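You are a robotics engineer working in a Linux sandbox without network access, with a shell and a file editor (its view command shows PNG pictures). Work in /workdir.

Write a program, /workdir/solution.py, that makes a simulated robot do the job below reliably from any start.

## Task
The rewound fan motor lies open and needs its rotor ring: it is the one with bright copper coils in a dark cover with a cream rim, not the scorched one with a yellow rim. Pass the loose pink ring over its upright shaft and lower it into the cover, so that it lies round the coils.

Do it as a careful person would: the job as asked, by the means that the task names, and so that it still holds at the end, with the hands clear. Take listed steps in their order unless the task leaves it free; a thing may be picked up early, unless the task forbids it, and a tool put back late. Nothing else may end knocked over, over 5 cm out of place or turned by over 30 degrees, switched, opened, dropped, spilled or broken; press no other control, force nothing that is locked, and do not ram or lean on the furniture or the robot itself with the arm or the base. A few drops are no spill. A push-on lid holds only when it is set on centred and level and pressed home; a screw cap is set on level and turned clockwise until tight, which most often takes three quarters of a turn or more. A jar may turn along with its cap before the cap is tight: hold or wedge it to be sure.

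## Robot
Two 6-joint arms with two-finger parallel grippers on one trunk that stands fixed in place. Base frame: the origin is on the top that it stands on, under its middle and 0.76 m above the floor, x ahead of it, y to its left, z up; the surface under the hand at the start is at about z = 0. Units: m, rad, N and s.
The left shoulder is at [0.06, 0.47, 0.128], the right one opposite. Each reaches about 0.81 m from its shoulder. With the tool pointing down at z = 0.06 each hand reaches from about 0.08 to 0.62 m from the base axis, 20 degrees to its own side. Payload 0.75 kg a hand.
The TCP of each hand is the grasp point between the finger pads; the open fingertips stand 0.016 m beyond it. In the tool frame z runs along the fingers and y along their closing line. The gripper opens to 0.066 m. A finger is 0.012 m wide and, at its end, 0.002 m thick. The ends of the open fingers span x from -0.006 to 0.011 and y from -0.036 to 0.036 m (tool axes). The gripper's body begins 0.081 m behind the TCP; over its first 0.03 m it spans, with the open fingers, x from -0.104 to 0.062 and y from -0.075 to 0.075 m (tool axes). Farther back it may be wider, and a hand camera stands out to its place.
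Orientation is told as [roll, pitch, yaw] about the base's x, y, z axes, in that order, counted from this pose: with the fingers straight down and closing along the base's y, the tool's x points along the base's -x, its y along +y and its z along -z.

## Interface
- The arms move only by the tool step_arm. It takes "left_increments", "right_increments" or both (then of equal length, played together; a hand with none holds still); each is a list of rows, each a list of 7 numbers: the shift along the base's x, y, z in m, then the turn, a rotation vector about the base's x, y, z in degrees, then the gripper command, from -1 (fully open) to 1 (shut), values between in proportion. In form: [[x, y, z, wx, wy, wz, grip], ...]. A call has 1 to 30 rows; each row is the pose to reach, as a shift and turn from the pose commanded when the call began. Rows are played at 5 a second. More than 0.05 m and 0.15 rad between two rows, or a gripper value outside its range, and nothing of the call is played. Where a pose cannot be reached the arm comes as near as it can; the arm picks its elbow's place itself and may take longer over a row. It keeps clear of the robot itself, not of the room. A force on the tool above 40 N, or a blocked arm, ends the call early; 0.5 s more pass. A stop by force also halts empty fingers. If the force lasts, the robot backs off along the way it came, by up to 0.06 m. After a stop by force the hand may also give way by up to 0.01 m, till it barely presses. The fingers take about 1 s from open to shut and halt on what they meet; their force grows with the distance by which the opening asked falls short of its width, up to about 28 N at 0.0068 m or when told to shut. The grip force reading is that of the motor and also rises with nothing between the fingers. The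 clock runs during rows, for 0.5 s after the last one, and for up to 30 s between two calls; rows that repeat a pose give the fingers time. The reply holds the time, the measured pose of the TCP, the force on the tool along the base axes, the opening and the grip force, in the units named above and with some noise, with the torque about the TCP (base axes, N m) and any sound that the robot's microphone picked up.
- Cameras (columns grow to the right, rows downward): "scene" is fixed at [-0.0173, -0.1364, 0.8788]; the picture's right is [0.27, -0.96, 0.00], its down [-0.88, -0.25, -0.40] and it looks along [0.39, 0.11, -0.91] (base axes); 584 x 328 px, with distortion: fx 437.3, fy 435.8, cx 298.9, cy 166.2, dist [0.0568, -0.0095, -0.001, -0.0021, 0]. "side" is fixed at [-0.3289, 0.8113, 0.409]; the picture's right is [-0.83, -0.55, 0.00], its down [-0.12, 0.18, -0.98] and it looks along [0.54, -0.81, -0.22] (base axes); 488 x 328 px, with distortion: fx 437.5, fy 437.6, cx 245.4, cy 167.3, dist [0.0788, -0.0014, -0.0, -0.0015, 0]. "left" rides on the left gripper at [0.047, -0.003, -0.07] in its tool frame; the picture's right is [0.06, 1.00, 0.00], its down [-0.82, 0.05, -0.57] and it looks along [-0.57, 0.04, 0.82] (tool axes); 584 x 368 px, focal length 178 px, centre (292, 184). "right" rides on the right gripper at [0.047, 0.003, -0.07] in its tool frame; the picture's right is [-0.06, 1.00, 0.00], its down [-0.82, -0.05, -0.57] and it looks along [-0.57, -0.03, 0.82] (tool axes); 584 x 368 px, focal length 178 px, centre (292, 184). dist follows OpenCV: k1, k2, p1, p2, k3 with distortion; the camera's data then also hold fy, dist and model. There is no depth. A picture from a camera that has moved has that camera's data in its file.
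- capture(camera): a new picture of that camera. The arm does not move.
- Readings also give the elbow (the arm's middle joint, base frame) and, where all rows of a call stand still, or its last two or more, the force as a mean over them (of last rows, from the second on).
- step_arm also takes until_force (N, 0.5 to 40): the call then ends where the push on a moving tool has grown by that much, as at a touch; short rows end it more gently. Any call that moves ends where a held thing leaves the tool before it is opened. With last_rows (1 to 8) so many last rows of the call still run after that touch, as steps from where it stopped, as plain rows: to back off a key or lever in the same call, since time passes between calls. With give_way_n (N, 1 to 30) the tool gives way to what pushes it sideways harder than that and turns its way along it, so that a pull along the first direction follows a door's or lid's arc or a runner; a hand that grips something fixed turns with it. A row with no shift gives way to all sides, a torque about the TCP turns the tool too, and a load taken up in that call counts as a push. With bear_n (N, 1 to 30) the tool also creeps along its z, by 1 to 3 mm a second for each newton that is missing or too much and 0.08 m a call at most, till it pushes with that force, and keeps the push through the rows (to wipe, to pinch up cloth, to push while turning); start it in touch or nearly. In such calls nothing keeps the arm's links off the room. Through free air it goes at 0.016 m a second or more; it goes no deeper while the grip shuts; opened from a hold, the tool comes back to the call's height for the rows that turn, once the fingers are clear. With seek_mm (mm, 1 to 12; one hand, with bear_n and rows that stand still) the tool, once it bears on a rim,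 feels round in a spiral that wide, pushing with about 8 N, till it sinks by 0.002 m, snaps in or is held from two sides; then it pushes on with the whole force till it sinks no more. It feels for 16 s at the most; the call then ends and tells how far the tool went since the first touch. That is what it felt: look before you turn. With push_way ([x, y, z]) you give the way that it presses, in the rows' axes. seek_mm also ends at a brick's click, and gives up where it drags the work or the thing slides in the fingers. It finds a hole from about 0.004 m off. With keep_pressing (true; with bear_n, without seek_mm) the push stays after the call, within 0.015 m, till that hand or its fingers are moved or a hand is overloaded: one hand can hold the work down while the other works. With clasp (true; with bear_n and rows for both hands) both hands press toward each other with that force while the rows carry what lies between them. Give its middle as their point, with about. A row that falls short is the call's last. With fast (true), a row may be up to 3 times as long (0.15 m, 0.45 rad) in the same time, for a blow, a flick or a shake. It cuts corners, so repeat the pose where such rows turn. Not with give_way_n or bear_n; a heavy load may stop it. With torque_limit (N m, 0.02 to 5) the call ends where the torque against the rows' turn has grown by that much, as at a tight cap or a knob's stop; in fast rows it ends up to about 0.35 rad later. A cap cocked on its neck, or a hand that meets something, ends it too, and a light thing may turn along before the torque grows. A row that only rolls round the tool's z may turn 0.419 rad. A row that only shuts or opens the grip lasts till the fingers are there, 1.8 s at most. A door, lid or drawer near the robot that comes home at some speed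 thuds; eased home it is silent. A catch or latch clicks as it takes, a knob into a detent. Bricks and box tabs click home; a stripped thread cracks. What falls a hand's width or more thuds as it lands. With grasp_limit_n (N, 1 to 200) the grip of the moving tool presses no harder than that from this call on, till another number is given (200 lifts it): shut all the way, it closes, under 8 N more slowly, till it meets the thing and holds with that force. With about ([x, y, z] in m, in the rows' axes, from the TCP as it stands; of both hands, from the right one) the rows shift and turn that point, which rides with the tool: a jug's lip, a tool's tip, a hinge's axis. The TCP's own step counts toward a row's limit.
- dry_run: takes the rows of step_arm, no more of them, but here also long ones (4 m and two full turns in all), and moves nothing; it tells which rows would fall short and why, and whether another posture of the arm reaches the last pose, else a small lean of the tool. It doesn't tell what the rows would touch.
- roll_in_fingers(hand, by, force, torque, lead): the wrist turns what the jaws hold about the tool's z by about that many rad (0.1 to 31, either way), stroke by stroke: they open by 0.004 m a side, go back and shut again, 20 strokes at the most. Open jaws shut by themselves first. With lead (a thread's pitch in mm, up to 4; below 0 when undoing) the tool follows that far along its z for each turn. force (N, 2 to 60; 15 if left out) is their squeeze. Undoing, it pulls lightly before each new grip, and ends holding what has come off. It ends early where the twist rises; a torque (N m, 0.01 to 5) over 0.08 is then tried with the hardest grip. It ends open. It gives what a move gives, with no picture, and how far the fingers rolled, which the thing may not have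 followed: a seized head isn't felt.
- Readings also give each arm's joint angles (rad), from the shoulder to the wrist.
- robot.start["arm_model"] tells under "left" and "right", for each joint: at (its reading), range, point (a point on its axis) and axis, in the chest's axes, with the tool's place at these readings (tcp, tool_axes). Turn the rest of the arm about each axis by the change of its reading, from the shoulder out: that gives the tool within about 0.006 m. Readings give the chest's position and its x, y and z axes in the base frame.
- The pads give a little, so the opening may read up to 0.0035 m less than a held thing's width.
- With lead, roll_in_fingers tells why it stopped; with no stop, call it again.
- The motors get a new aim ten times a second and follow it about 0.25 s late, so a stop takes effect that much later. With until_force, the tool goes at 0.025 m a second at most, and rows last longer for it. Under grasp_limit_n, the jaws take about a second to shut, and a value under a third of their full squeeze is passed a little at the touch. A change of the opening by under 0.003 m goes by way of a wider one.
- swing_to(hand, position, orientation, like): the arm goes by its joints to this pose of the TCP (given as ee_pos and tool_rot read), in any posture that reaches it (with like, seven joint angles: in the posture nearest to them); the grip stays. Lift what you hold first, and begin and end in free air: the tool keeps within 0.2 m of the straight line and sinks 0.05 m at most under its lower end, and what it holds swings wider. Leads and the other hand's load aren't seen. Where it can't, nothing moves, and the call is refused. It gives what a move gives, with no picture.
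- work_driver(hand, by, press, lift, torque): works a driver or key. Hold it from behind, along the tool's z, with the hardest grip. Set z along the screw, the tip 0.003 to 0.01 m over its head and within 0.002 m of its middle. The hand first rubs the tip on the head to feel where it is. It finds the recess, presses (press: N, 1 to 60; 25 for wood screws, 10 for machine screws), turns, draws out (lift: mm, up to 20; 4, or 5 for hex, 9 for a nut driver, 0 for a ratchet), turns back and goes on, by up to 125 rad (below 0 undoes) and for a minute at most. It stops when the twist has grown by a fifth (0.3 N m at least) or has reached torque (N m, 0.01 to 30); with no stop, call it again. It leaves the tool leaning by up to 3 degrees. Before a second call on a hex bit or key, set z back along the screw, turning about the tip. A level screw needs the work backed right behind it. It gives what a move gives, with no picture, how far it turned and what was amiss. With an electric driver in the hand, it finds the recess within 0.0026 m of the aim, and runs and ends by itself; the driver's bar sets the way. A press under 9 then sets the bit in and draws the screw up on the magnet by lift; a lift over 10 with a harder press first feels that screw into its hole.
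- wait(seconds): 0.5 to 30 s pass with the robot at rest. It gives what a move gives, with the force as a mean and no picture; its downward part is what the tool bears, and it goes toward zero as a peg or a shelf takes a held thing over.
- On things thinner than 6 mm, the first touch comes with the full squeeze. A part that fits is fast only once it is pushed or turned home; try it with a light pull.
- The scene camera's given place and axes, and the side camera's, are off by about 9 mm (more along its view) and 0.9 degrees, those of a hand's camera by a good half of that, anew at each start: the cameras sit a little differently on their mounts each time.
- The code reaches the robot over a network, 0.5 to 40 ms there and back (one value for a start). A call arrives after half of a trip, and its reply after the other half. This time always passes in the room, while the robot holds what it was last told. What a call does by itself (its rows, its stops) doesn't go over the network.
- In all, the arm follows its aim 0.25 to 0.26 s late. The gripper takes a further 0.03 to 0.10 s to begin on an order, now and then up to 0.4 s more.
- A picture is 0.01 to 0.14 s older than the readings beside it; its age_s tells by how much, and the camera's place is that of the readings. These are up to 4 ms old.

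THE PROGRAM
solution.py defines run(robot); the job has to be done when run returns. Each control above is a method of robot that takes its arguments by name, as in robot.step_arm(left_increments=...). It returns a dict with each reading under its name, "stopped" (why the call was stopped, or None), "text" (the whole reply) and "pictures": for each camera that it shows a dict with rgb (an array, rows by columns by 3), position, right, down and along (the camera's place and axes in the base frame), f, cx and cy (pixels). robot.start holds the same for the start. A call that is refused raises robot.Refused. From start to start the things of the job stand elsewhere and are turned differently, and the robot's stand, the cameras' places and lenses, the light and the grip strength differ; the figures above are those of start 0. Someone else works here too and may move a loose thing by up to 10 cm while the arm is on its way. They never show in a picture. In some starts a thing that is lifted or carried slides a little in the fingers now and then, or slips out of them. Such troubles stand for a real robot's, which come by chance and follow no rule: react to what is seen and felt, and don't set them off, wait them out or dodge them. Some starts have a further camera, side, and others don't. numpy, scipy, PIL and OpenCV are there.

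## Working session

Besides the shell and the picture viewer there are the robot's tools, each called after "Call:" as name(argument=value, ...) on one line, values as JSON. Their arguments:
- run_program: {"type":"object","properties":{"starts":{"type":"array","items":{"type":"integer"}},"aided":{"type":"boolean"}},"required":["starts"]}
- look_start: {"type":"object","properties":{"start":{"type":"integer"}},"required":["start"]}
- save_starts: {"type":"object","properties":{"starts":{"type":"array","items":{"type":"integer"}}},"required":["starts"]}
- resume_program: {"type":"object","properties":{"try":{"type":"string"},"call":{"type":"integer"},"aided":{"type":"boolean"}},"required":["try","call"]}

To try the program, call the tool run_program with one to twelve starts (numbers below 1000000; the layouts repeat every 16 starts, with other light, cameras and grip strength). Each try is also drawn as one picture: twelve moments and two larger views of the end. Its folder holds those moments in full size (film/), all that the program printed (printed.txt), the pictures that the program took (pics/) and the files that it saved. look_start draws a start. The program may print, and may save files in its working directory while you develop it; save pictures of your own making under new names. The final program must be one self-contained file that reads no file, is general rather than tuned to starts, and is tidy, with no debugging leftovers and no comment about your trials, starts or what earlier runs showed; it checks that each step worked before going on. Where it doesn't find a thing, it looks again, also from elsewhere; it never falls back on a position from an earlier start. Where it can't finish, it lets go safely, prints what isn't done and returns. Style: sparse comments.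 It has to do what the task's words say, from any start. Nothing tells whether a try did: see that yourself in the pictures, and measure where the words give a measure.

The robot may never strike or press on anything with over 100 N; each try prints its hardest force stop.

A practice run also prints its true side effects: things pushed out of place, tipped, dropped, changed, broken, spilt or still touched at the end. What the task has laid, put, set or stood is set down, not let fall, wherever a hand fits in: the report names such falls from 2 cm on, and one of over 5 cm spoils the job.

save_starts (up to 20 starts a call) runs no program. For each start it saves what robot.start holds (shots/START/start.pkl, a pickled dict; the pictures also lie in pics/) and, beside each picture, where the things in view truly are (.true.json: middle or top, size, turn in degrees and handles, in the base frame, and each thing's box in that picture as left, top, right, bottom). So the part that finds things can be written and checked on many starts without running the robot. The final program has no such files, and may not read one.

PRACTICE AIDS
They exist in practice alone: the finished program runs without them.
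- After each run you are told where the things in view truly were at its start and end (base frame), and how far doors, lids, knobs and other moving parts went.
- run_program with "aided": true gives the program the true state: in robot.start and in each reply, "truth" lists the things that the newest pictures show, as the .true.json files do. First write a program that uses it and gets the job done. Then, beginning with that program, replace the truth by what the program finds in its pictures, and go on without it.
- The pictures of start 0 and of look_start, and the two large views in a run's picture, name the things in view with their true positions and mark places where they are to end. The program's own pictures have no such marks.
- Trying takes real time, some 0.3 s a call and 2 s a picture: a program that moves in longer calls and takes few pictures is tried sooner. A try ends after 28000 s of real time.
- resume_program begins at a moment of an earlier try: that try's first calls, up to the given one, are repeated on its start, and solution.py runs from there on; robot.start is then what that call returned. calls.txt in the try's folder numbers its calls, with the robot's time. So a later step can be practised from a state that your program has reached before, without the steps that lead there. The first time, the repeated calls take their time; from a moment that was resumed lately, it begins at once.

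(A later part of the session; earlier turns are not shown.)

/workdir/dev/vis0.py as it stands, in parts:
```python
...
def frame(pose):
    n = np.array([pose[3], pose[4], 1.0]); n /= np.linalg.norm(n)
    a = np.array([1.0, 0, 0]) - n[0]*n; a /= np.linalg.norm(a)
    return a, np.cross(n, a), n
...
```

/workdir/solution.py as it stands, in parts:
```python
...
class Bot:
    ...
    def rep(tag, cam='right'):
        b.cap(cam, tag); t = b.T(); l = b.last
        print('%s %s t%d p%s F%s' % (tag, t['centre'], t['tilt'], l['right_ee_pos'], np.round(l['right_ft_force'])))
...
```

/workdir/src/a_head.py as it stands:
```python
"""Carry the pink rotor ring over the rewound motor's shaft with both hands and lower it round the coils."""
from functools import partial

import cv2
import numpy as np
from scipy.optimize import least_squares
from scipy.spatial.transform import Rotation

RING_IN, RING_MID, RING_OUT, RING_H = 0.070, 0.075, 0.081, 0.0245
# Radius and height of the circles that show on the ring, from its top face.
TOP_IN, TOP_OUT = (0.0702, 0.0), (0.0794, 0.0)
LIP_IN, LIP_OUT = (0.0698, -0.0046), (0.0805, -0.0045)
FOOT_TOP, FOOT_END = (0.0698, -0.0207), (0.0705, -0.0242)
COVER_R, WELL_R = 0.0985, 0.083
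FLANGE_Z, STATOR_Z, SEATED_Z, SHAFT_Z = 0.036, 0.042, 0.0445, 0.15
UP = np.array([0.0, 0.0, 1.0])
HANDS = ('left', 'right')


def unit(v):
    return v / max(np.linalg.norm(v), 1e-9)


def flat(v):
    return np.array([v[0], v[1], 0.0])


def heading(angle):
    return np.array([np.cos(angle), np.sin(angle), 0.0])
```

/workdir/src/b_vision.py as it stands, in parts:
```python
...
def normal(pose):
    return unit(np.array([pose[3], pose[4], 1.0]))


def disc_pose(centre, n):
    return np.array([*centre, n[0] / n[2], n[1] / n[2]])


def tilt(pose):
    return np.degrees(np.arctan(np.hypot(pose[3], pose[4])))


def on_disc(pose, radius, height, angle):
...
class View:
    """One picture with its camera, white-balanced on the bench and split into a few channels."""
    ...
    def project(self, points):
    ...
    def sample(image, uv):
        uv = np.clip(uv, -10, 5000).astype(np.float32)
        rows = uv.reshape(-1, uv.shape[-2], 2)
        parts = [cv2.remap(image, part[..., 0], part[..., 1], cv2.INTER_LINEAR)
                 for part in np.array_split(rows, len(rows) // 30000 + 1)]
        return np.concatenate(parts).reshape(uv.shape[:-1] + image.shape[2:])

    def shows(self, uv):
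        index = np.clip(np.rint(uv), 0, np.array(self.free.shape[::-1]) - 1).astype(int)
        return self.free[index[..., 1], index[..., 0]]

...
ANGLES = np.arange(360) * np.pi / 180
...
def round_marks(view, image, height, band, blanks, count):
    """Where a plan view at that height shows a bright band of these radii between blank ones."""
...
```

```bash
cd /workdir; cat >> src/b_vision.py <<'E'


def is_ring(fit):
    return fit.support > 0.33 and fit.count > 70


def is_motor(fit):
    return fit.support > 0.55 and fit.count > 60


def find_ring(view, spread):
    """The ring anywhere in the picture, on the bench or on top of something."""
    fits = [locate_ring(view, [*xy, height, 0, 0], spread)
            for height in (RING_H, 0.06)
            for xy in round_marks(view, view.pink, height, (0.07, 0.081), ((0.056, 0.066), (0.085, 0.095)), 1)]
    fits = [fit for fit in fits if fit.support > 0.45 and fit.count > 70]
    return max(fits, key=lambda fit: fit.count).pose if fits else None


def colours(view, pose, radius, height):
    uv = view.project(on_disc(pose, radius, height, ANGLES))
    return view.sample(view.rgb, uv), view.shows(uv)


def is_rewound(view, pose):
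    """Bright copper coils, and a rim that is cream rather than yellow."""
    coils = np.concatenate([rgb[seen] for rgb, seen in (colours(view, pose, r, 0.013) for r in (0.04, 0.047, 0.054))])
    rims = [colours(view, pose, r, h) for r, h in ((0.098, 0.0), (0.0995, 0.0), (0.1, -0.003))]
    yellow = np.max([(rgb[:, 1] - rgb[:, 2]) / (rgb.mean(1) + 0.15) for rgb, _ in rims], 0)[rims[0][1]]
    return (len(coils) > 200 and len(yellow) > 60 and np.percentile(coils[:, 0] - coils[:, 2], 90) > 0.455
            and np.percentile(yellow, 80) < 0.16)


def find_motor(view, spread):
    for xy in round_marks(view, view.copper, 0.05, (0.03, 0.062), ((0.075, 0.1),), 3):
        fit = locate_motor(view, [*xy, FLANGE_Z, 0, 0], spread)
        if is_motor(fit) and is_rewound(view, fit.pose):
            return fit.pose
    return None
E
cat > src/c_arms.py <<'E'


def spin(vector):
    return Rotation.from_rotvec(vector).as_matrix()


def grip_for(opening):
    return float(np.clip(1 - opening / 0.033, -1, 1))


def grip_pose(hand, ring, azimuth, lean, depth):
    """The tool astride the ring's wall, leaning outward; the right hand is opposite the left one."""
    bearing = azimuth if hand == 'left' else azimuth - np.pi
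    out = heading(bearing)
    rotation = spin(lean * np.cross(UP, out)) @ spin((azimuth - np.pi / 2) * UP) @ DOWN
    wall = on_disc(ring, RING_MID, -depth / 2, np.array([bearing]))[0]
    return wall + (depth / 2 / np.cos(lean) - FINGERTIP) * rotation[:, 2], rotation


def shaft_gap(pose, motor):
    """The distance from the gripper's fingers and body to the motor's shaft."""
    shaft = np.array([[motor[0], motor[1], z] for z in np.linspace(0.05, SHAFT_Z, 11)])
    local = (shaft - pose[0]) @ pose[1]
    return min(np.linalg.norm(local - np.clip(local, low, high), axis=1).min() for low, high in GRIPPER) - 0.008


class Arms:
    """Keeps the newest readings and moves the hands by what these fall short of a goal."""

    def __init__(self, robot):
        self.robot, self.now = robot, robot.start
        self.grip = dict.fromkeys(HANDS, -1.0)
        self.shoulder = {hand: np.add(self.now['chest position'], self.now['arm_model'][hand]['point'][1])
                         for hand in HANDS}

    def position(self, hand):
        return np.array(self.now[f'{hand}_ee_pos'])

    def rotation(self, hand):
        return Rotation.from_euler('xyz', self.now[f'{hand}_tool_rot']).as_matrix() @ DOWN

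    def holds(self, hand):
        return self.grip[hand] == 1 and 0.005 < self.now[f'{hand}_opening'] < 0.028

    def view(self, camera):
        return View(self.robot.capture(camera=camera)['pictures'][camera], self.now.get(f'{camera}_opening'))

    def stretch(self, hand, pose):
        """How far the wrist would lie beyond the arm's reach."""
        return np.linalg.norm(pose[0] - WRIST * pose[1][:, 2] - self.shoulder[hand]) - REACH

    def pull_in(self, hand, pose):
        """The level shift that brings a pose within reach."""
        arm = pose[0] - WRIST * pose[1][:, 2] - self.shoulder[hand]
        excess = np.linalg.norm(flat(arm)) - np.sqrt(max(REACH ** 2 - arm[2] ** 2, 0))
        return -max(excess, 0) * unit(flat(arm))

    def play(self, paths):
        """Play rows of (shift, turn) for each hand; False if they were cut short."""
        self.now = self.robot.step_arm(**{
            f'{hand}_increments': [[float(v) for v in (*shift, *np.degrees(turn), self.grip[hand])]
                                   for shift, turn in rows] for hand, rows in paths.items()})
        return not self.now['stopped'] and not any('out of reach' in key for key in self.now)

    def shift(self, moves, step):
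        longest = max(np.linalg.norm(shift) for shift, _ in moves.values())
        widest = max(np.linalg.norm(turn) for _, turn in moves.values())
        count = int(np.clip(np.ceil(max(longest / step, widest / 0.12)), 1, 30))
        return self.play({hand: [(shift * k / count, turn * k / count) for k in range(1, count + 1)]
                          for hand, (shift, turn) in moves.items()})

    def go(self, poses, step=0.035, passes=1):
        for k in range(passes):
            moves = {}
            for hand, (position, rotation) in poses.items():
                goal = position + self.pull_in(hand, (position, rotation))
                moves[hand] = goal - self.position(hand), Rotation.from_matrix(rotation @ self.rotation(hand).T).as_rotvec()
            if k and max(np.linalg.norm(shift) for shift, _ in moves.values()) < 0.002:
                break
            if not self.shift(moves, step):
                return False
        return True

    def set_grip(self, hands, opening):
        self.grip.update(dict.fromkeys(hands, grip_for(opening)))
        self.play({hand: [(np.zeros(3), np.zeros(3))] * 4 for hand in hands})

    def rise(self, hands, height=TRAVEL_Z):
        low = {hand: self.position(hand) for hand in hands if self.position(hand)[2] < height - 0.015}
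        if low:
            self.go({hand: (flat(p) + min(height, p[2] + 0.05) * UP, self.rotation(hand)) for hand, p in low.items()}, 0.015)
            self.go({hand: (flat(p) + height * UP, self.rotation(hand)) for hand, p in low.items()})

    def travel(self, poses):
        """Up, across above everything on the bench, and down to the poses."""
        far = [hand for hand in poses if np.linalg.norm(flat(poses[hand][0] - self.position(hand))) > 0.03]
        if far:
            self.rise(far)
            if not self.go({hand: (flat(poses[hand][0]) + max(poses[hand][0][2], TRAVEL_Z) * UP, poses[hand][1]) for hand in far}):
                return False
        return self.go(poses, 0.025, passes=2)

    def park(self, hands=HANDS):
        self.travel({hand: (np.array([0.24, 0.68 * self.shoulder[hand][1], 0.27]), DOWN) for hand in hands})
E
cat > src/d_job.py <<'E'


class Gap:
    """Where the ring is against the motor: its lower face's offset and height, and its lean."""

    def __init__(self, offset, height, lean):
        self.offset, self.height, self.lean = offset, height, lean
        self.distance = np.linalg.norm(offset)
        self.slant = RING_MID * np.linalg.norm(lean)

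    @classmethod
    def between(cls, ring, motor):
        axis = normal(motor)
        foot = ring[:3] - RING_H * normal(ring) - motor[:3]
        return cls(flat(foot - (foot @ axis) * axis), foot @ axis + FLANGE_Z, flat(normal(ring) - axis))

    @classmethod
    def mean(cls, gaps, weights):
        return cls(*(np.average([getattr(gap, name) for gap in gaps], 0, weights)
                     for name in ('offset', 'height', 'lean')))

    def seated(self):
        return self.distance < 0.006 and self.height + self.slant < 0.033


class Tracker:
    """What one hand's camera knows of the ring and the motor; its errors are its own."""

    def __init__(self, arms, hand, ring, motor):
        self.arms, self.hand = arms, hand
        self.ring, self.motor = ring, motor
        self.motor_spread, self.seen_from = LOOSE, arms.position(hand)
        self.in_hand, self.motor_seen = None, False

    def pose(self):
        return self.arms.position(self.hand), self.arms.rotation(self.hand)

    def take(self):
        position, rotation = self.pose()
        self.in_hand = (self.ring[:3] - position) @ rotation, normal(self.ring) @ rotation

    def follow(self):
        position, rotation = self.pose()
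        self.ring = disc_pose(position + rotation @ self.in_hand[0], rotation @ self.in_hand[1])

    def look(self, spread, guesses=()):
        """Fit both in a new picture; True if the ring was where it could be expected."""
        view = self.arms.view(self.hand)
        fit = max((locate_ring(view, guess, spread) for guess in (self.ring, *guesses)), key=lambda fit: fit.count)
        if is_ring(fit):
            self.ring = fit.pose
        moved = np.linalg.norm(self.pose()[0] - self.seen_from)
        allowed = np.minimum(self.motor_spread + np.array([0.003, 0.003, 0.001, 0.006, 0.006])
                             + moved * np.array([0.08, 0.08, 0.05, 0.15, 0.15]), LOOSE)
        motor = locate_motor(view, self.motor, allowed, self.ring)
        self.motor_seen = is_motor(motor)
        if self.motor_seen:
            self.motor, self.seen_from = motor.pose, self.pose()[0]
            self.motor_spread = 2 * np.sqrt(np.diag(np.linalg.inv(motor.info)))
        return is_ring(fit)

    def gap(self):
        return Gap.between(self.ring, self.motor)


class Job:
    def __init__(self, robot):
        self.arms = Arms(robot)
        self.ring = self.motor = self.eyes = None
        self.azimuth = self.last_azimuth = np.pi / 2
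        self.lean = dict.fromkeys(HANDS, LEAN)
        self.holders = []

    # Finding things

    def views(self):
        yield self.arms.view('scene'), np.array([0.012, 0.012, 0.003, 0.03, 0.03])
        for hand in HANDS:
            yield self.arms.view(hand), LOOSE
        for x, y in ((0.3, 0.12), (0.4, 0.3), (0.2, 0.55), (0.12, 0.2)):
            for hand, side in zip(HANDS, (1, -1)):
                self.arms.travel({hand: (np.array([x, side * y, 0.27]), DOWN)})
                yield self.arms.view(hand), LOOSE
                self.arms.park([hand])

    def survey(self):
        self.arms.park()
        ring = motor = None
        for view, spread in self.views():
            ring = find_ring(view, spread) if ring is None else ring
            motor = find_motor(view, spread) if motor is None else motor
            if ring is not None and motor is not None:
                self.ring, self.motor = ring, np.array([motor[0], motor[1], FLANGE_Z, 0, 0])
                self.eyes = {hand: Tracker(self.arms, hand, self.ring, self.motor) for hand in HANDS}
                return True
        return False

    # Planning the grips

    def stretch(self, centre, height, azimuth, hands=HANDS):
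        ring = np.array([centre[0], centre[1], height + RING_H, 0, 0])
        return max(self.arms.stretch(hand, grip_pose(hand, ring, azimuth, self.lean[hand], DEPTH)) for hand in hands)

    def plan_end(self):
        """The line of the hands, and their lean, with which both reach over the motor."""
        self.lean = dict.fromkeys(HANDS, LEAN)
        self.last_azimuth = min(AZIMUTHS, key=lambda a: max(self.stretch(self.motor, 0.07, a), -0.02) + 0.01 * abs(a - np.pi / 2))
        for hand in HANDS:
            while self.stretch(self.motor, 0.07, self.last_azimuth, [hand]) > 0 and self.lean[hand] < 1.4 * LEAN:
                self.lean[hand] += 0.02

    def plan_grip(self, ring, hands):
        """The line along which these hands can take the ring clear of the shaft, or None."""
        costs = {}
        for azimuth in AZIMUTHS:
            poses = {hand: grip_pose(hand, ring, azimuth, self.lean[hand], DEPTH) for hand in hands}
            room = min(shaft_gap(pose, self.motor) for pose in poses.values())
            stretch = max(self.arms.stretch(hand, (p + 0.06 * UP, r)) for hand, (p, r) in poses.items())
            if room > 0.01 and stretch < 0.005:
                costs[azimuth] = 0.02 * abs(azimuth - self.last_azimuth) - min(room, 0.05) + max(stretch, -0.02)
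        return min(costs, key=costs.get) if costs else None

    # Sliding the ring to where both hands reach it

    def staging(self):
        spots = [self.motor[:3] + BERTH * heading(angle) for angle in np.radians([-125, 125])]
        spots = [np.array([*spot[:2], RING_H, 0, 0]) for spot in spots]
        return min(spots, key=lambda spot: np.linalg.norm(spot[:2] - self.ring[:2]))

    def needs_tow(self):
        gap = Gap.between(self.ring, self.motor)
        return gap.distance > 0.07 and (gap.distance < BERTH - 0.03 or np.linalg.norm(self.staging()[:2] - self.ring[:2]) > 0.04)

    def tow_path(self, ring):
        """Places of a fingertip inside the ring that draw it round the motor to the staging spot."""
        start, goal, axis = flat(ring), flat(self.staging()), flat(self.motor)
        line = np.linspace(start, goal, max(int(np.linalg.norm(goal - start) / 0.03), 1) + 1)[1:]
        line = [start] + [axis + max(np.linalg.norm(p - axis), BERTH - 0.01) * unit(p - axis) for p in line]
        if np.linalg.norm(start - axis) < BERTH - 0.04:
            line.insert(1, axis + (BERTH - 0.02) * unit(start - axis))
        ways = [unit(b - a) for a, b in zip(line, line[1:])]
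        return [start + 0.035 * ways[0]] + [p + 0.064 * way for p, way in zip(line[1:], ways)]

    def tow(self):
        arms = self.arms
        entry = self.tow_path(self.ring)[0]
        hand = 'right' if entry[1] < self.motor[1] else 'left'
        yaws = [spin(yaw * UP) @ DOWN for yaw in np.radians([0, 30, -30, 60, -60])]
        rotation = max(yaws, key=lambda r: min(shaft_gap((entry + TOW_Z * UP, r), self.motor), 0.04))
        eye = self.eyes[hand]
        arms.grip[hand] = 1.0
        for height in (0.13, 0.075):
            if not arms.travel({hand: (entry + height * UP, rotation)}) or not eye.look(LOOSE):
                return False
            entry = self.tow_path(eye.ring)[0]
        path = self.tow_path(eye.ring)
        for point in (entry + 0.055 * UP, *(p + TOW_Z * UP for p in path)):
            if not arms.go({hand: (point, rotation)}, 0.012):
                return False
        arms.shift({hand: (0.025 * unit(flat(self.staging()) - path[-1]), np.zeros(3))}, 0.015)
        arms.rise([hand], 0.11)
        self.ring = self.staging()
        for eye in self.eyes.values():
            eye.ring = self.ring
        return True

    # Taking hold

    def grasp(self, hands, depth):
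        """Steer these hands astride the wall by their own cameras and shut them."""
        arms, eyes = self.arms, self.eyes

        def poses(above):
            goals = {hand: grip_pose(hand, eyes[hand].ring, self.azimuth, self.lean[hand], depth) for hand in hands}
            return {hand: (flat(p) + (self.wall_height(hand, p) + above) * UP, r) for hand, (p, r) in goals.items()}

        arms.grip.update(dict.fromkeys(hands, grip_for(0.044)))
        if not arms.travel(poses(0.085)) or not all([eyes[hand].look(LOOSE) for hand in hands]):
            return False
        if not arms.go(poses(0.04), 0.02, passes=2) or not all([eyes[hand].look(NEAR) for hand in hands]):
            return False
        arms.go(poses(0.035), 0.02)
        goals = poses(0.0)
        arms.go(goals, 0.01, passes=2)
        if not all([eyes[hand].look(NEAR) for hand in hands]):
            return False
        if any(np.linalg.norm(p - arms.position(hand)) > 0.012 for hand, (p, _) in poses(0.0).items()):
            return False
        arms.set_grip(hands, 0.0)
        for hand in hands:
            eyes[hand].take()
        self.holders += [hand for hand in hands if arms.holds(hand)]
        return all(arms.holds(hand) for hand in hands)

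    def wall_height(self, hand, position):
        """On the bench the ring's height is known better than a camera tells it."""
        ring = self.eyes[hand].ring
        if ring[2] < RING_H + 0.022 and tilt(ring) < 8:
            return grip_pose(hand, np.array([0, 0, RING_H, 0, 0]), self.azimuth, self.lean[hand], DEPTH)[0][2]
        return position[2]

    def pick(self):
        for hands in (HANDS, *([hand] for hand in sorted(HANDS, key=lambda hand: -self.ring[1] * (hand == 'left')))):
            azimuth = self.plan_grip(self.ring, hands)
            if azimuth is not None:
                self.azimuth = azimuth
                return self.grasp(hands, DEPTH)
        return False

    # Moving the held ring

    def measure(self):
        """The held ring against the motor, or None once no hand holds it."""
        self.holders = [hand for hand in self.holders if self.arms.holds(hand)]
        gaps, weights = [], []
        for hand in self.holders:
            eye = self.eyes[hand]
            eye.follow()
            seen = eye.look(HELD)
            eye.take()
            gaps.append(eye.gap())
            weights.append((1.0 if seen else 0.02) * (1.0 if eye.motor_seen else 0.05))
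        return Gap.mean(gaps, weights) if gaps else None

    def steer(self, gap, offset, height, turn=0.0, level=1.0):
        """Move the holding hands as one body that ends level, at this offset and height, as far as they reach."""
        arms = self.arms
        centre = np.mean([self.eyes[hand].ring[:3] for hand in self.holders], 0) - RING_H * UP
        righting = level * np.cross(gap.lean, UP)
        line = heading(self.azimuth)
        wrist = righting if len(self.holders) == 1 else (righting @ line) * line
        shift = offset - gap.offset + (height - gap.height) * UP

        def pose(hand, share):
            arm = spin(share * turn * UP) @ spin(share * righting) @ (arms.position(hand) - centre)
            return centre + arm + share * shift, spin(share * turn * UP) @ spin(share * wrist) @ arms.rotation(hand)

        for hand in self.holders:
            shift = shift + arms.pull_in(hand, pose(hand, 1.0))
        sweep = max(np.linalg.norm(pose(hand, 1.0)[0] - arms.position(hand)) for hand in self.holders)
        count = int(np.clip(np.ceil(max(sweep / 0.01, abs(turn) / 0.06, np.linalg.norm(wrist) / 0.06)), 2, 30))
        paths = {hand: [(p - arms.position(hand), Rotation.from_matrix(r @ arms.rotation(hand).T).as_rotvec())
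                        for p, r in (pose(hand, k / count) for k in range(1, count + 1))] for hand in self.holders}
        if arms.play(paths):
            self.azimuth += turn
        return self.measure()

    def thread(self):
        """Carry the ring up beside the shaft and over it; returns its place once the shaft is inside."""
        gap = self.measure()
        for _ in range(10):
            if gap is None or gap.distance < 0.045:
                return gap
            way = unit(gap.offset)
            if gap.height - gap.slant > SHAFT_Z + 0.008:
                gap = self.steer(gap, np.zeros(3), CROSSING_Z, self.last_azimuth - self.azimuth)
            elif gap.height < 0.06:
                gap = self.steer(gap, way * max(gap.distance - 0.02, 0.2), 0.09)
            else:
                gap = self.steer(gap, way * 0.125, CROSSING_Z + 0.003, (self.last_azimuth - self.azimuth) / 2)
        return None

    def lower(self, gap):
        """Centre the ring on the way down and ease it into the groove round the coils."""
        centre = np.zeros(3)
        for height in (0.11, 0.08, 0.064, 0.053):
            if gap is not None and gap.height > height + 0.004:
                gap = self.steer(gap, centre, height)
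        for _ in range(4):
            if gap is None or gap.distance < 0.0012:
                break
            gap = self.steer(gap, centre, gap.height - 0.001)
        if gap is not None:
            gap = self.steer(gap, centre, 0.032)
        for _ in range(6):
            if gap is None or gap.height < STATOR_Z - 0.0035:
                break
            gap = self.steer(gap, centre, gap.height, level=0.0)
        return gap

    def release(self):
        hands = [hand for hand in HANDS if self.arms.position(hand)[2] < TRAVEL_Z - 0.02]
        if self.holders:
            self.arms.set_grip(self.holders, 0.02)
        self.holders = []
        self.arms.rise(hands, 0.14)

    def inspect(self):
        """Look down on the ring that lies about the shaft; None if it isn't seen there."""
        gaps = []
        for hand in HANDS:
            eye = self.eyes[hand]
            eye.ring = eye.motor + (SEATED_Z - FLANGE_Z) * np.array([0, 0, 1, 0, 0])
            if eye.look(NEAR, [eye.ring + [0, 0, 0.022, 0, 0]]) and eye.motor_seen:
                gaps.append(eye.gap())
        return Gap.mean(gaps, None) if gaps else None

    def attempt(self):
        if not self.survey():
            return False
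        self.plan_end()
        if self.needs_tow() and not self.tow():
            return False
        if not self.pick():
            self.release()
            return False
        gap = self.thread()
        if gap is None:
            return False
        self.lower(gap)
        self.release()
        gap = self.inspect()
        return gap is not None and gap.seated()


def run(robot):
    job = Job(robot)
    for _ in range(3):
        if job.attempt():
            print('The ring lies round the coils.')
            break
    job.arms.park()
E
python - <<'E'
s=open('/workdir/src/a_head.py').read()
s=s.replace("COVER_R, WELL_R = 0.0985, 0.083","COVER_R, WELL_R = 0.0975, 0.0822")
s=s.replace("HANDS = ('left', 'right')\n","""
HANDS = ('left', 'right')
DOWN = np.diag([-1.0, 1.0, -1.0])
FINGERTIP, WRIST, REACH = 0.016, 0.2, 0.58
# Boxes round the fingers and the body, in the tool's frame.
GRIPPER = (((-0.01, -0.025, -0.04), (0.012, 0.025, 0.016)), ((-0.03, -0.05, -0.081), (0.06, 0.05, -0.04)),
           ((-0.104, -0.075, -0.2), (0.062, 0.075, -0.081)))
LEAN, DEPTH, AZIMUTHS = np.radians(15), 0.017, np.radians(np.arange(60, 126, 5))
TRAVEL_Z, CROSSING_Z, TOW_Z, BERTH = 0.2, 0.172, 0.027, 0.225
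# How far a disc may lie from where it is expected.
LOOSE = np.array([0.02, 0.02, 0.015, 0.07, 0.07])
HELD = np.array([0.008, 0.008, 0.012, 0.1, 0.1])
NEAR = np.array([0.008, 0.008, 0.006, 0.04, 0.04])
""")
open('/workdir/src/a_head.py','w').write(s)
E
cat > dev/wrap.py <<'E'


# ---- development wrapper
import pickle, traceback
np.set_printoptions(precision=1, suppress=True, linewidth=200)
LOG, TRUTH, FITS = [], {}, []
class Spy:
    def __init__(s, robot):
        s.r = robot; s.start = robot.start; s.Refused = robot.Refused; s.n = 0; s.note('start', robot.start)
    def note(s, tag, rep):
        for t in rep.get('truth') or []: TRUTH[t['name']] = t
        LOG.append((tag, dict(rep)))
        if rep.get('stopped'): print('   #%d stop:' % s.n, rep['stopped'][:90])
        for k in rep:
            if 'out of reach' in k: print('   #%d' % s.n, k)
        return rep
    def __getattr__(s, name):
        def call(**kw):
            s.n += 1
            return s.note(name, getattr(s.r, name)(**kw))
        return call
def truth():
    if 'old fan rotor ring' not in TRUTH: return ''
    r, m = TRUTH['old fan rotor ring'], TRUTH['rewound fan bottom cover']
    return 'T[%4d %4d %3d t%d]' % (*((np.array(r['centre']) - [*m['centre'][:2], 0.01225]) * 1e3).round(), r['tilt'])
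def sg(g): return 'None' if g is None else '[%.1f %.1f %.1f l%.1f,%.1f]' % (*g.offset[:2] * 1e3, g.height * 1e3, *np.degrees(g.lean[:2]))
_lr, _lm = locate_ring, locate_motor
def locate_ring(*a, **k):
    f = _lr(*a, **k); FITS.append('r%.2f/%d' % (f.support, f.count)); return f
def locate_motor(*a, **k):
    f = _lm(*a, **k); FITS.append('m%.2f/%d' % (f.support, f.count)); return f
_look = Tracker.look
def look(s, *a, **k):
    del FITS[:]; ok = _look(s, *a, **k); n = s.arms.now; h = s.hand
    LOG[-1][1]['fit'] = (s.ring.copy(), s.motor.copy(), ok, s.motor_seen)
    print('  #%d %s %s %s %s z%.0f o%.1f F%s' % (s.arms.robot.n, h[0], truth(), sg(s.gap()), ' '.join(FITS), n[h + '_ee_pos'][2] * 1e3, n[h + '_opening'] * 1e3, np.round(n[h + '_ft_force']).astype(int)))
    return ok
Tracker.look = look
def traced(name):
    f = getattr(Job, name)
    def g(s, *a, **k):
        print('>', name, '#%d' % s.arms.robot.n, 't%.0f' % s.arms.now['clock']); r = f(s, *a, **k)
        print('<', name, sg(r) if isinstance(r, Gap) else r, 'az%.0f/%.0f' % (np.degrees(s.azimuth), np.degrees(s.last_azimuth)), s.holders); return r
    setattr(Job, name, g)
for n_ in ('survey', 'tow', 'grasp', 'thread', 'lower', 'inspect', 'set_down', 'rejoin'):
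    if hasattr(Job, n_): traced(n_)
_run = run
def run(robot):
    try: _run(Spy(robot))
    except Exception: print(traceback.format_exc()[-1500:])
    finally: pickle.dump(LOG, open('log.pkl', 'wb'))
E
cat > build.sh <<'E'
#!/bin/bash
cd /workdir; cat src/a_head.py src/b_vision.py src/c_arms.py src/d_job.py > solution.py
[ "$1" = dev ] && cat dev/wrap.py >> solution.py
python -m py_compile solution.py && wc -l solution.py
E
chmod +x build.sh; sed -i '1i\\' src/b_vision.py; ./build.sh dev
```

```text
815 solution.py
```

Call:
run_program(starts=[2], aided=true)

```text
start 2: the program ran to its end; ended at 106 s after 73 calls; force stops 0; side effects: none; picture: runs/018_start2/film.png
truly, at the start (base frame, m): old fan rotor ring middle [0.296, -0.187, 0.012], turned 80.0 degrees; rewound fan bottom cover middle [0.29, 0.02, 0.018], turned 90.0 degrees; rewound fan stator middle [0.29, 0.02, 0.077], turned 90.0 degrees; slot insulating paper middle [0.45, -0.212, 0.0]; leather wallet middle [0.478, -0.312, 0.014], turned 76.0 degrees; hexagonal pot middle [0.443, 0.165, 0.02], turned 96.0 degrees; thin screwdriver middle [0.421, 0.076, 0.006], turned -143.0 degrees; plastic tub middle [0.3, -0.41, 0.043], turned 90.0 degrees; combination pliers handle middle [0.37, 0.257, 0.007], turned to 0.0 degrees (shut 0.0, open 32.0); finned motor housing middle [0.542, -0.085, 0.067], turned 90.0 degrees; combination pliers middle [0.351, 0.264, 0.007], turned -144.0 degrees; grey fan top cover middle [0.258, 0.322, 0.073], turned 130.0 degrees; grey fan stator middle [0.258, 0.322, 0.093], turned 130.0 degrees; short screwdriver middle [0.424, 0.252, 0.01], turned -128.0 degrees; grey fan bottom cover middle [0.258, 0.322, 0.034], turned 130.0 degrees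; old fan top cover middle [0.603, 0.168, 0.057], turned 90.0 degrees
truly, at the end (base frame, m): old fan rotor ring middle [0.292, 0.019, 0.032], turned 39.0 degrees; rewound fan bottom cover middle [0.29, 0.019, 0.018], turned 89.0 degrees; grey fan top cover middle [0.258, 0.322, 0.073], turned 130.0 degrees; grey fan stator middle [0.258, 0.322, 0.093], turned 130.0 degrees; grey fan bottom cover middle [0.258, 0.322, 0.034], turned 130.0 degrees; plastic tub middle [0.3, -0.41, 0.043], turned 90.0 degrees; notebook middle [0.29, 0.359, 0.008], turned 50.0 degrees; combination pliers middle [0.351, 0.264, 0.007], turned -144.0 degrees; combination pliers handle middle [0.37, 0.257, 0.007], turned to 0.0 degrees (shut 0.0, open 32.0); steel scale pan middle [0.36, 0.496, 0.056], turned 90.0 degrees; pin punch middle [0.41, 0.35, 0.004], turned -137.0 degrees; wire scale middle [0.294, 0.525, 0.017], turned 70.0 degrees; short screwdriver middle [0.424, 0.252, 0.01], turned -128.0 degrees; old capacitor middle [0.428, 0.44, 0.01], turned 62.0 degrees; tare key middle [0.204, 0.558, 0.021], slid to -0.0 (shut 0.0, open 0.002); leather wallet middle [0.478, -0.312, 0.014], turned 76.0 degrees
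truly, parts that move: combination pliers handle turns from 0 (shut) to 32 (open) degrees: 0 at the start, 0 to 0 on the way, 0 at the end; tare key slides from 0 (shut) to 2 (open) mm: -0 at the start, -0 to -0 on the way, -0 at the end
.0] r0.76/447 m0.23/12 z61 o44.4 F[ 1 -3  4]
  #35 l T[-144 -195   0 t0] [-138.8 -179.0 -2.9 l-2.1,0.4] r0.63/347 m0.00/0 z23 o44.1 F[ 0 -4  5]
  #36 r T[-144 -195   0 t0] [-147.6 -194.8 1.5 l0.7,-0.1] r0.67/375 m0.13/6 z22 o44.4 F[1 2 6]
< grasp True az105/90 ['left', 'right']
> thread #37 t48
  #38 l T[-144 -194   0 t0] [-138.7 -177.6 -2.8 l-2.1,0.5] r0.58/315 m0.00/0 z20 o13.7 F[-1 10  6]
  #39 r T[-144 -194   0 t0] [-147.9 -194.0 1.2 l0.8,-0.0] r0.68/383 m0.00/0 z20 o14.7 F[ 1 -5  8]
  #41 l T[-136 -181  71 t6] [-130.1 -164.6 67.8 l-2.5,5.8] r0.57/225 m0.00/0 z84 o10.7 F[-1 -7 -8]
  #42 r T[-136 -181  72 t6] [-137.4 -183.8 72.4 l-0.3,5.7] r0.70/397 m0.13/3 z98 o15.8 F[  0   6 -16]
  #44 l T[ -77 -111 177 t3] [-84.2 -108.3 176.4 l-0.3,2.5] r0.48/209 m0.82/80 z194 o11.2 F[  0  -1 -12]
  #45 r T[ -76 -110 178 t2] [-75.3 -111.7 176.5 l2.2,0.9] r0.62/356 m0.84/113 z200 o15.1 F[ -5 -12  -8]
  #47 l T[   5   -3 176 t3] [4.8 -1.3 178.7 l0.4,-3.4] r0.44/249 m0.84/184 z200 o13.5 F[ 10 -15  -3]
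  #48 r T[   5   -2 176 t3] [2.8 -2.0 178.3 l0.0,-2.6] r0.69/377 m0.87/186 z193 o13.6 F[ -7 -16  -8]
< thread [3.8 -1.7 178.5 l0.2,-3.0] az90/90 ['left', 'right']
> lower #48 t66
  #50 l T[   0    4 114 t2] [0.1 6.9 116.7 l0.5,-2.4] r0.43/239 m0.92/209 z136 o13.6 F[  8 -13  -1]
  #51 r T[  -1    4 113 t2] [-1.6 4.5 115.3 l-0.1,-1.6] r0.62/342 m0.83/199 z132 o13.7 F[3 3 4]
  #53 l T[   0    1  84 t4] [0.0 3.7 86.6 l-0.8,-3.8] r0.43/243 m0.85/202 z110 o14.4 F[ 1 -2  0]
  #54 r T[   0    1  84 t4] [-0.9 1.2 85.7 l-0.9,-3.1] r0.55/301 m0.77/190 z101 o13.0 F[2 4 6]
  #56 l T[   0   -2  62 t2] [0.1 0.1 64.0 l-0.6,-1.9] r0.47/264 m0.84/185 z85 o13.8 F[-3  2  2]
  #57 r T[   0   -2  61 t2] [-0.6 -2.3 62.2 l-0.3,-1.3] r0.58/323 m0.76/172 z81 o13.4 F[2 3 3]
  #59 l T[   0   -1  51 t1] [0.5 1.4 52.6 l0.7,-1.2] r0.38/210 m0.84/113 z73 o13.5 F[ 0 -2  4]
  #60 r T[   0    0  51 t1] [-0.5 -0.7 51.8 l0.3,-0.8] r0.56/321 m0.78/121 z72 o13.5 F[1 2 3]
  #62 l T[   1    0  33 t0] [1.1 1.9 35.5 l0.4,-0.4] r0.35/196 m0.66/27 z54 o13.5 F[ 1 -1 14]
  #63 r T[   2    0  33 t0] [0.4 0.3 36.0 l0.2,-1.2] r0.30/172 m0.72/29 z55 o13.9 F[1 2 6]
< lower [1.1 1.8 35.5 l0.4,-0.4] az90/90 ['left', 'right']
> inspect #66 t95
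  #67 l T[   2    0  20 t0] [1.0 1.8 25.8 l-0.8,0.9] r0.42/138 r0.34/123 m0.82/89 z141 o20.5 F[ 1  0 -7]
  #68 r T[   2    0  20 t0] [1.3 -1.8 24.1 l0.2,0.4] r0.59/175 r0.56/164 m0.77/99 z139 o19.7 F[-1  0 -8]
< inspect [1.1 -0.0 24.9 l-0.3,0.6] az90/90 []
The ring lies round the coils.
```

```bash
cd /workdir; head -n 16 runs/018_start2/printed.txt | cut -c1-170
```

```text
> survey #0 t0
< survey True az90/90 []
> tow #4 t4
  #8 r T[   6 -207   0 t0] [6.4 -205.5 -0.0 l0.8,-0.6] r0.86/182 m0.67/153 z129 o0.0 F[2 2 5]
  #11 r T[   6 -207   0 t0] [6.6 -207.7 2.6 l0.9,0.5] r0.74/264 m0.81/88 z73 o0.0 F[2 2 5]
< tow True az90/90 []
> grasp #20 t26
  #26 l T[-144 -195   0 t0] [-133.2 -178.0 -2.0 l-1.3,-0.0] r0.62/251 m0.00/0 z106 o44.1 F[-2  7  1]
  #27 r T[-144 -195   0 t0] [-145.7 -198.5 1.1 l0.1,0.4] r0.79/328 m0.14/9 z107 o44.4 F[2 0 6]
  #30 l T[-144 -195   0 t0] [-136.1 -178.7 -2.4 l-1.9,0.7] r0.67/354 m0.00/0 z61 o44.1 F[0 2 2]
  #31 r T[-144 -195   0 t0] [-146.5 -196.7 0.9 l0.6,0.0] r0.76/447 m0.23/12 z61 o44.4 F[ 1 -3  4]
  #35 l T[-144 -195   0 t0] [-138.8 -179.0 -2.9 l-2.1,0.4] r0.63/347 m0.00/0 z23 o44.1 F[ 0 -4  5]
  #36 r T[-144 -195   0 t0] [-147.6 -194.8 1.5 l0.7,-0.1] r0.67/375 m0.13/6 z22 o44.4 F[1 2 6]
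< grasp True az105/90 ['left', 'right']
> thread #37 t48
  #38 l T[-144 -194   0 t0] [-138.7 -177.6 -2.8 l-2.1,0.5] r0.58/315 m0.00/0 z20 o13.7 F[-1 10  6]
```

View /workdir/runs/018_start2/film.png

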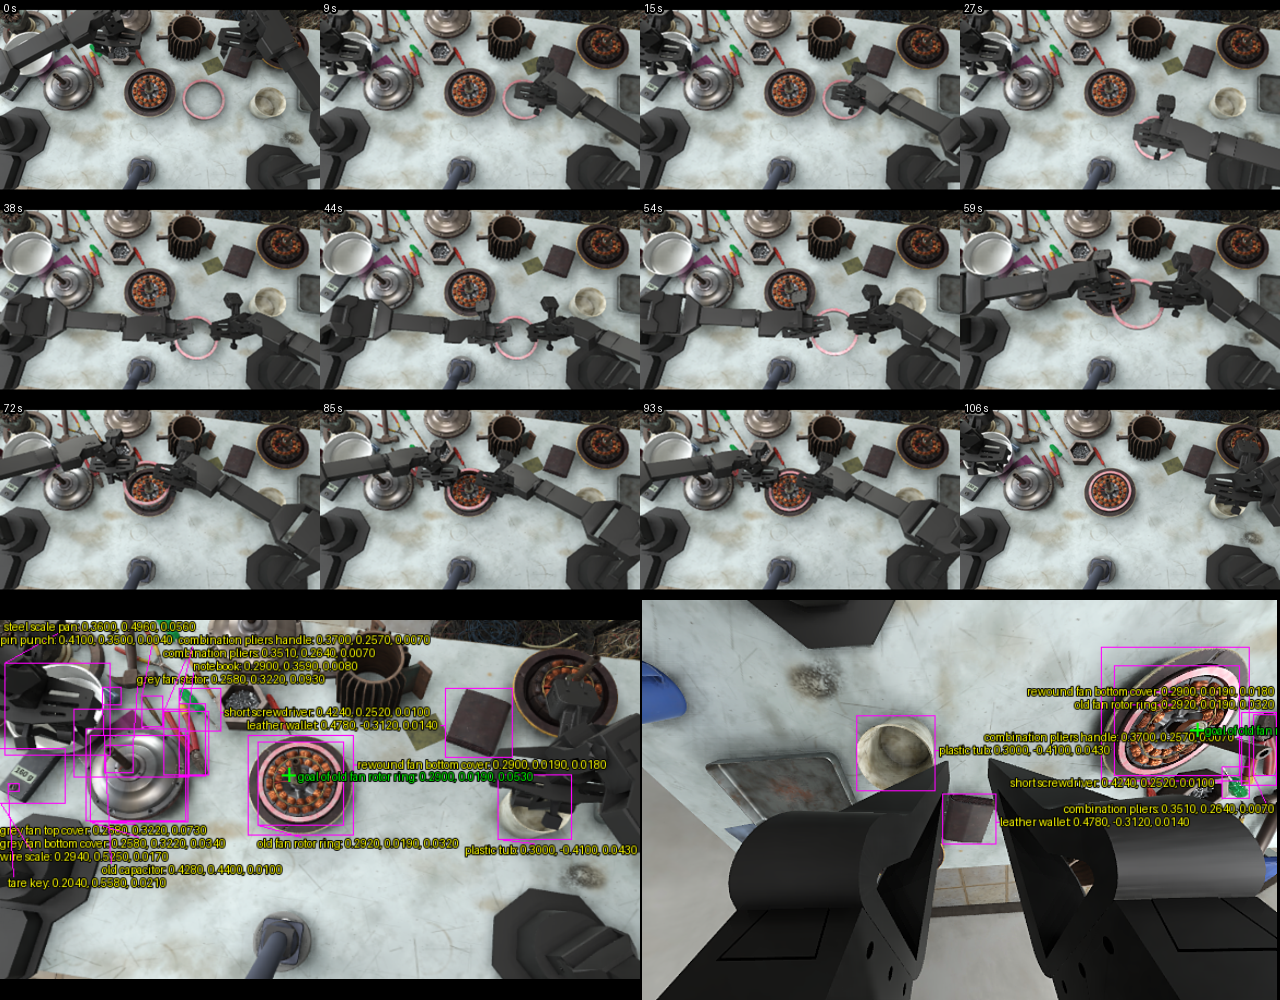

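```bash
cd /workdir; python - <<'E'
s=open('src/d_job.py').read()
def sub(a,b):
    global s
    assert s.count(a)==1,(a,s.count(a)); s=s.replace(a,b)
sub('''    def seated(self):
''','''    def round_shaft(self):
        return self.distance < (RING_MID if self.height + self.slant < SHAFT_Z else 0.045)

    def ring(self, motor):
        axis = unit(normal(motor) + self.lean)
        return disc_pose(motor[:3] + self.offset + (self.height - FLANGE_Z) * normal(motor) + RING_H * axis, axis)

    def seated(self):
''')
sub("self.in_hand, self.motor_seen = None, False","self.in_hand, self.motor_seen, self.height_error = None, False, 0.0")
a=s.index("    def grasp(self"); b=s.index("    # Moving the held ring")
s=s[:a]+'''    def astride(self, hands, above):
        poses = {}
        for hand in hands:
            eye = self.eyes[hand]
            position, rotation = grip_pose(hand, eye.ring, self.azimuth, self.lean[hand], DEPTH)
            # On the bench the ring's height is known, which shows how far this camera errs.
            if not self.holders and eye.ring[2] < RING_H + 0.022 and tilt(eye.ring) < 8 and eye.gap().distance > 0.15:
                level = grip_pose(hand, np.array([0, 0, RING_H, 0, 0]), self.azimuth, self.lean[hand], DEPTH)[0]
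                eye.height_error = position[2] - level[2]
            poses[hand] = position + (above - eye.height_error) * UP, rotation
        return poses

    def grasp(self, hands, heights):
        """Steer these hands astride the wall by their own cameras and shut them."""
        arms = self.arms
        arms.grip.update(dict.fromkeys(hands, grip_for(0.044)))
        for above, spread in zip(heights, (LOOSE, NEAR)):
            arms.travel(self.astride(hands, above))
            if not all([self.eyes[hand].look(spread) for hand in hands]):
                return False
        arms.go(self.astride(hands, heights[-1] - 0.005), 0.02)
        arms.go(self.astride(hands, 0.0), 0.01, passes=2)
        if not all([self.eyes[hand].look(NEAR) for hand in hands]):
            return False
        if any(np.linalg.norm(p - arms.position(hand)) > 0.012 for hand, (p, _) in self.astride(hands, 0.0).items()):
            return False
        arms.set_grip(hands, 0.0)
        for hand in hands:
            self.eyes[hand].take()
        self.holders += [hand for hand in hands if arms.holds(hand)]
        return all(arms.holds(hand) for hand in hands)

    def pick(self):
        nearest_first = HANDS if self.ring[1] > self.motor[1] else HANDS[::-1]
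        for hands in (HANDS, nearest_first[:1], nearest_first[1:]):
            azimuth = self.plan_grip(self.ring, hands)
            if azimuth is not None:
                self.azimuth = azimuth
                self.arms.park([hand for hand in HANDS if hand not in hands])
                return self.grasp(hands, (0.085, 0.04))
        return False

    def rejoin(self, gap, hand):
        """Bring a hand that lost the ring back to it, or else out of the way."""
        eye = self.eyes[hand]
        eye.ring = gap.ring(eye.motor)
        pose = self.astride([hand], 0.0)[hand]
        fits = self.arms.stretch(hand, (pose[0] + 0.03 * UP, pose[1])) < 0.01 and shaft_gap(pose, self.motor) > 0.005
        if fits and self.grasp([hand], (0.035,)):
            return True
        self.arms.set_grip([hand], 0.044)
        self.arms.rise([hand], self.arms.position(hand)[2] + 0.06)
        self.arms.park([hand])
        return False

'''+s[b:]
sub('''        self.holders = [hand for hand in self.holders if self.arms.holds(hand)]
        gaps, weights = [], []
''','''        self.holders = [hand for hand in self.holders if self.arms.holds(hand)]
        gaps, weights = [], []
''')
sub('''            seen = eye.look(HELD)
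''','''            seen = eye.look(HELD) or eye.look(SWUNG)
''')
a=s.index("    def thread(self"); 
s=s[:a]+'''    def move(self, gap, offset, height, turn=0.0, level=1.0):
        """Steer, and win back a hand from which the ring slipped on the way."""
        holding = list(self.holders)
        gap = self.steer(gap, offset, height, turn, level)
        lost = [hand for hand in holding if hand not in self.holders]
        if gap is not None and lost and gap.height > 0.05:
            self.arms.set_grip(lost, 0.044)
            self.rejoin(gap, lost[0])
            gap = self.measure()
        return gap

    def thread(self):
        """Carry the ring up beside the shaft and across it."""
        gap = self.measure()
        for _ in range(10):
            if gap is None or gap.round_shaft():
                break
            way = unit(gap.offset)
            if gap.height - gap.slant > SHAFT_Z + 0.008:
                gap = self.move(gap, np.zeros(3), CROSSING_Z, self.last_azimuth - self.azimuth)
            elif gap.distance < 0.11:
                gap = self.move(gap, gap.offset, CROSSING_Z + 0.003)
            elif gap.height < 0.06:
                gap = self.move(gap, way * max(gap.distance - 0.02, 0.2), 0.09)
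            else:
                gap = self.move(gap, way * 0.125, CROSSING_Z + 0.003, (self.last_azimuth - self.azimuth) / 2)
        return gap

    def lower(self, gap):
        """Centre the ring on the way down and ease it into the groove round the coils."""
        centre = np.zeros(3)
        if gap.height < 0.06:
            gap = self.move(gap, gap.offset, 0.07)
        for height in (0.11, 0.08, 0.064, 0.053):
            if gap is not None and gap.height > height + 0.004:
                gap = self.move(gap, centre, height)
        for _ in range(4):
            if gap is None or gap.distance < 0.0012:
                break
            gap = self.move(gap, centre, gap.height - 0.001)
        if gap is not None:
            gap = self.move(gap, centre, 0.032)
        for _ in range(6):
            if gap is None or gap.height < STATOR_Z - 0.0035:
                break
            gap = self.move(gap, centre, gap.height, level=0.0)

    def set_down(self, gap):
        """Lay a ring that could not be brought over the shaft back on the bench."""
        for height in (gap.height, 0.03, 0.0):
            if gap is not None:
                gap = self.steer(gap, flat(self.staging() - self.motor), height)

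    def release(self):
        if self.holders:
            self.arms.set_grip(self.holders, 0.02)
        self.holders = []
        self.arms.rise(HANDS, 0.14)

    def inspect(self):
        """Look down from both sides on the ring that lies about the shaft; None if it isn't seen there."""
        above = np.array([self.motor[0], self.motor[1], 0.145, 0, 0])
        self.arms.travel({hand: grip_pose(hand, above, self.last_azimuth, self.lean[hand], DEPTH) for hand in HANDS})
        gaps = []
        for eye in self.eyes.values():
            guesses = [Gap(np.zeros(3), z, np.zeros(3)).ring(eye.motor) for z in (SEAT_Z, STATOR_Z)]
            if eye.look(LOOSE, guesses) and eye.motor_seen:
                gaps.append(eye.gap())
        return Gap.mean(gaps, None) if gaps else None

    def attempt(self):
        """One go from a fresh look at the bench; True once the ring is seen in its seat."""
        if not self.survey():
            return False
        self.plan_end()
        if Gap.between(self.ring, self.motor).round_shaft():
            gap = self.inspect()
            if gap is None or gap.seated():
                return gap is not None
            self.ring = gap.ring(self.motor)
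        elif self.needs_tow() and not self.tow():
            return False
        gap = self.thread() if self.pick() else None
        lowered = gap is not None and gap.round_shaft()
        if lowered:
            self.lower(gap)
        elif gap is not None:
            self.set_down(gap)
        self.release()
        gap = self.inspect() if lowered else None
        return gap is not None and gap.seated()


def run(robot):
    job = Job(robot)
    for _ in range(5):
        if job.attempt():
            print('The ring lies round the coils.')
            break
    job.arms.park()
'''
sub("return gap.distance > 0.07 and (gap.distance < BERTH - 0.03 or np.linalg.norm(self.staging()[:2] - self.ring[:2]) > 0.04)","return gap.distance < BERTH - 0.03 or np.linalg.norm(self.staging()[:2] - self.ring[:2]) > 0.04")
open('src/d_job.py','w').write(s)
s=open('src/a_head.py').read()
sub("FLANGE_Z, STATOR_Z, SEATED_Z, SHAFT_Z = 0.036, 0.042, 0.0445, 0.15","SEAT_Z, FLANGE_Z, STATOR_Z, SHAFT_Z = 0.02, 0.036, 0.042, 0.15")
sub("NEAR =","SWUNG = np.array([0.012, 0.012, 0.025, 0.3, 0.3])\nNEAR =")
open('src/a_head.py','w').write(s)
s=open('src/c_arms.py').read()
sub('''    def park(self, hands=HANDS):
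        self.travel({hand: (np.array([0.24, 0.68 * self.shoulder[hand][1], 0.27]), DOWN) for hand in hands})
''','''    def park(self, hands=HANDS):
        poses = {hand: (np.array([0.24, 0.68 * self.shoulder[hand][1], 0.27]), DOWN) for hand in hands}
        poses = {hand: pose for hand, pose in poses.items() if np.linalg.norm(pose[0] - self.position(hand)) > 0.03}
        if poses:
            self.travel(poses)
''')
open('src/c_arms.py','w').write(s)
E
./build.sh dev; cat > dev/sm.sh <<'E'
#!/bin/bash
# brief summary of runs
for d in "$@"; do echo "== $d"; grep -v '^  #' $d/printed.txt | grep -v '^> ' | cut -c1-110 | tr '\n' ';' | sed 's/\[.left., .right.\]/LR/g'; echo; done
E
chmod +x dev/sm.sh
```

```text
865 solution.py
```

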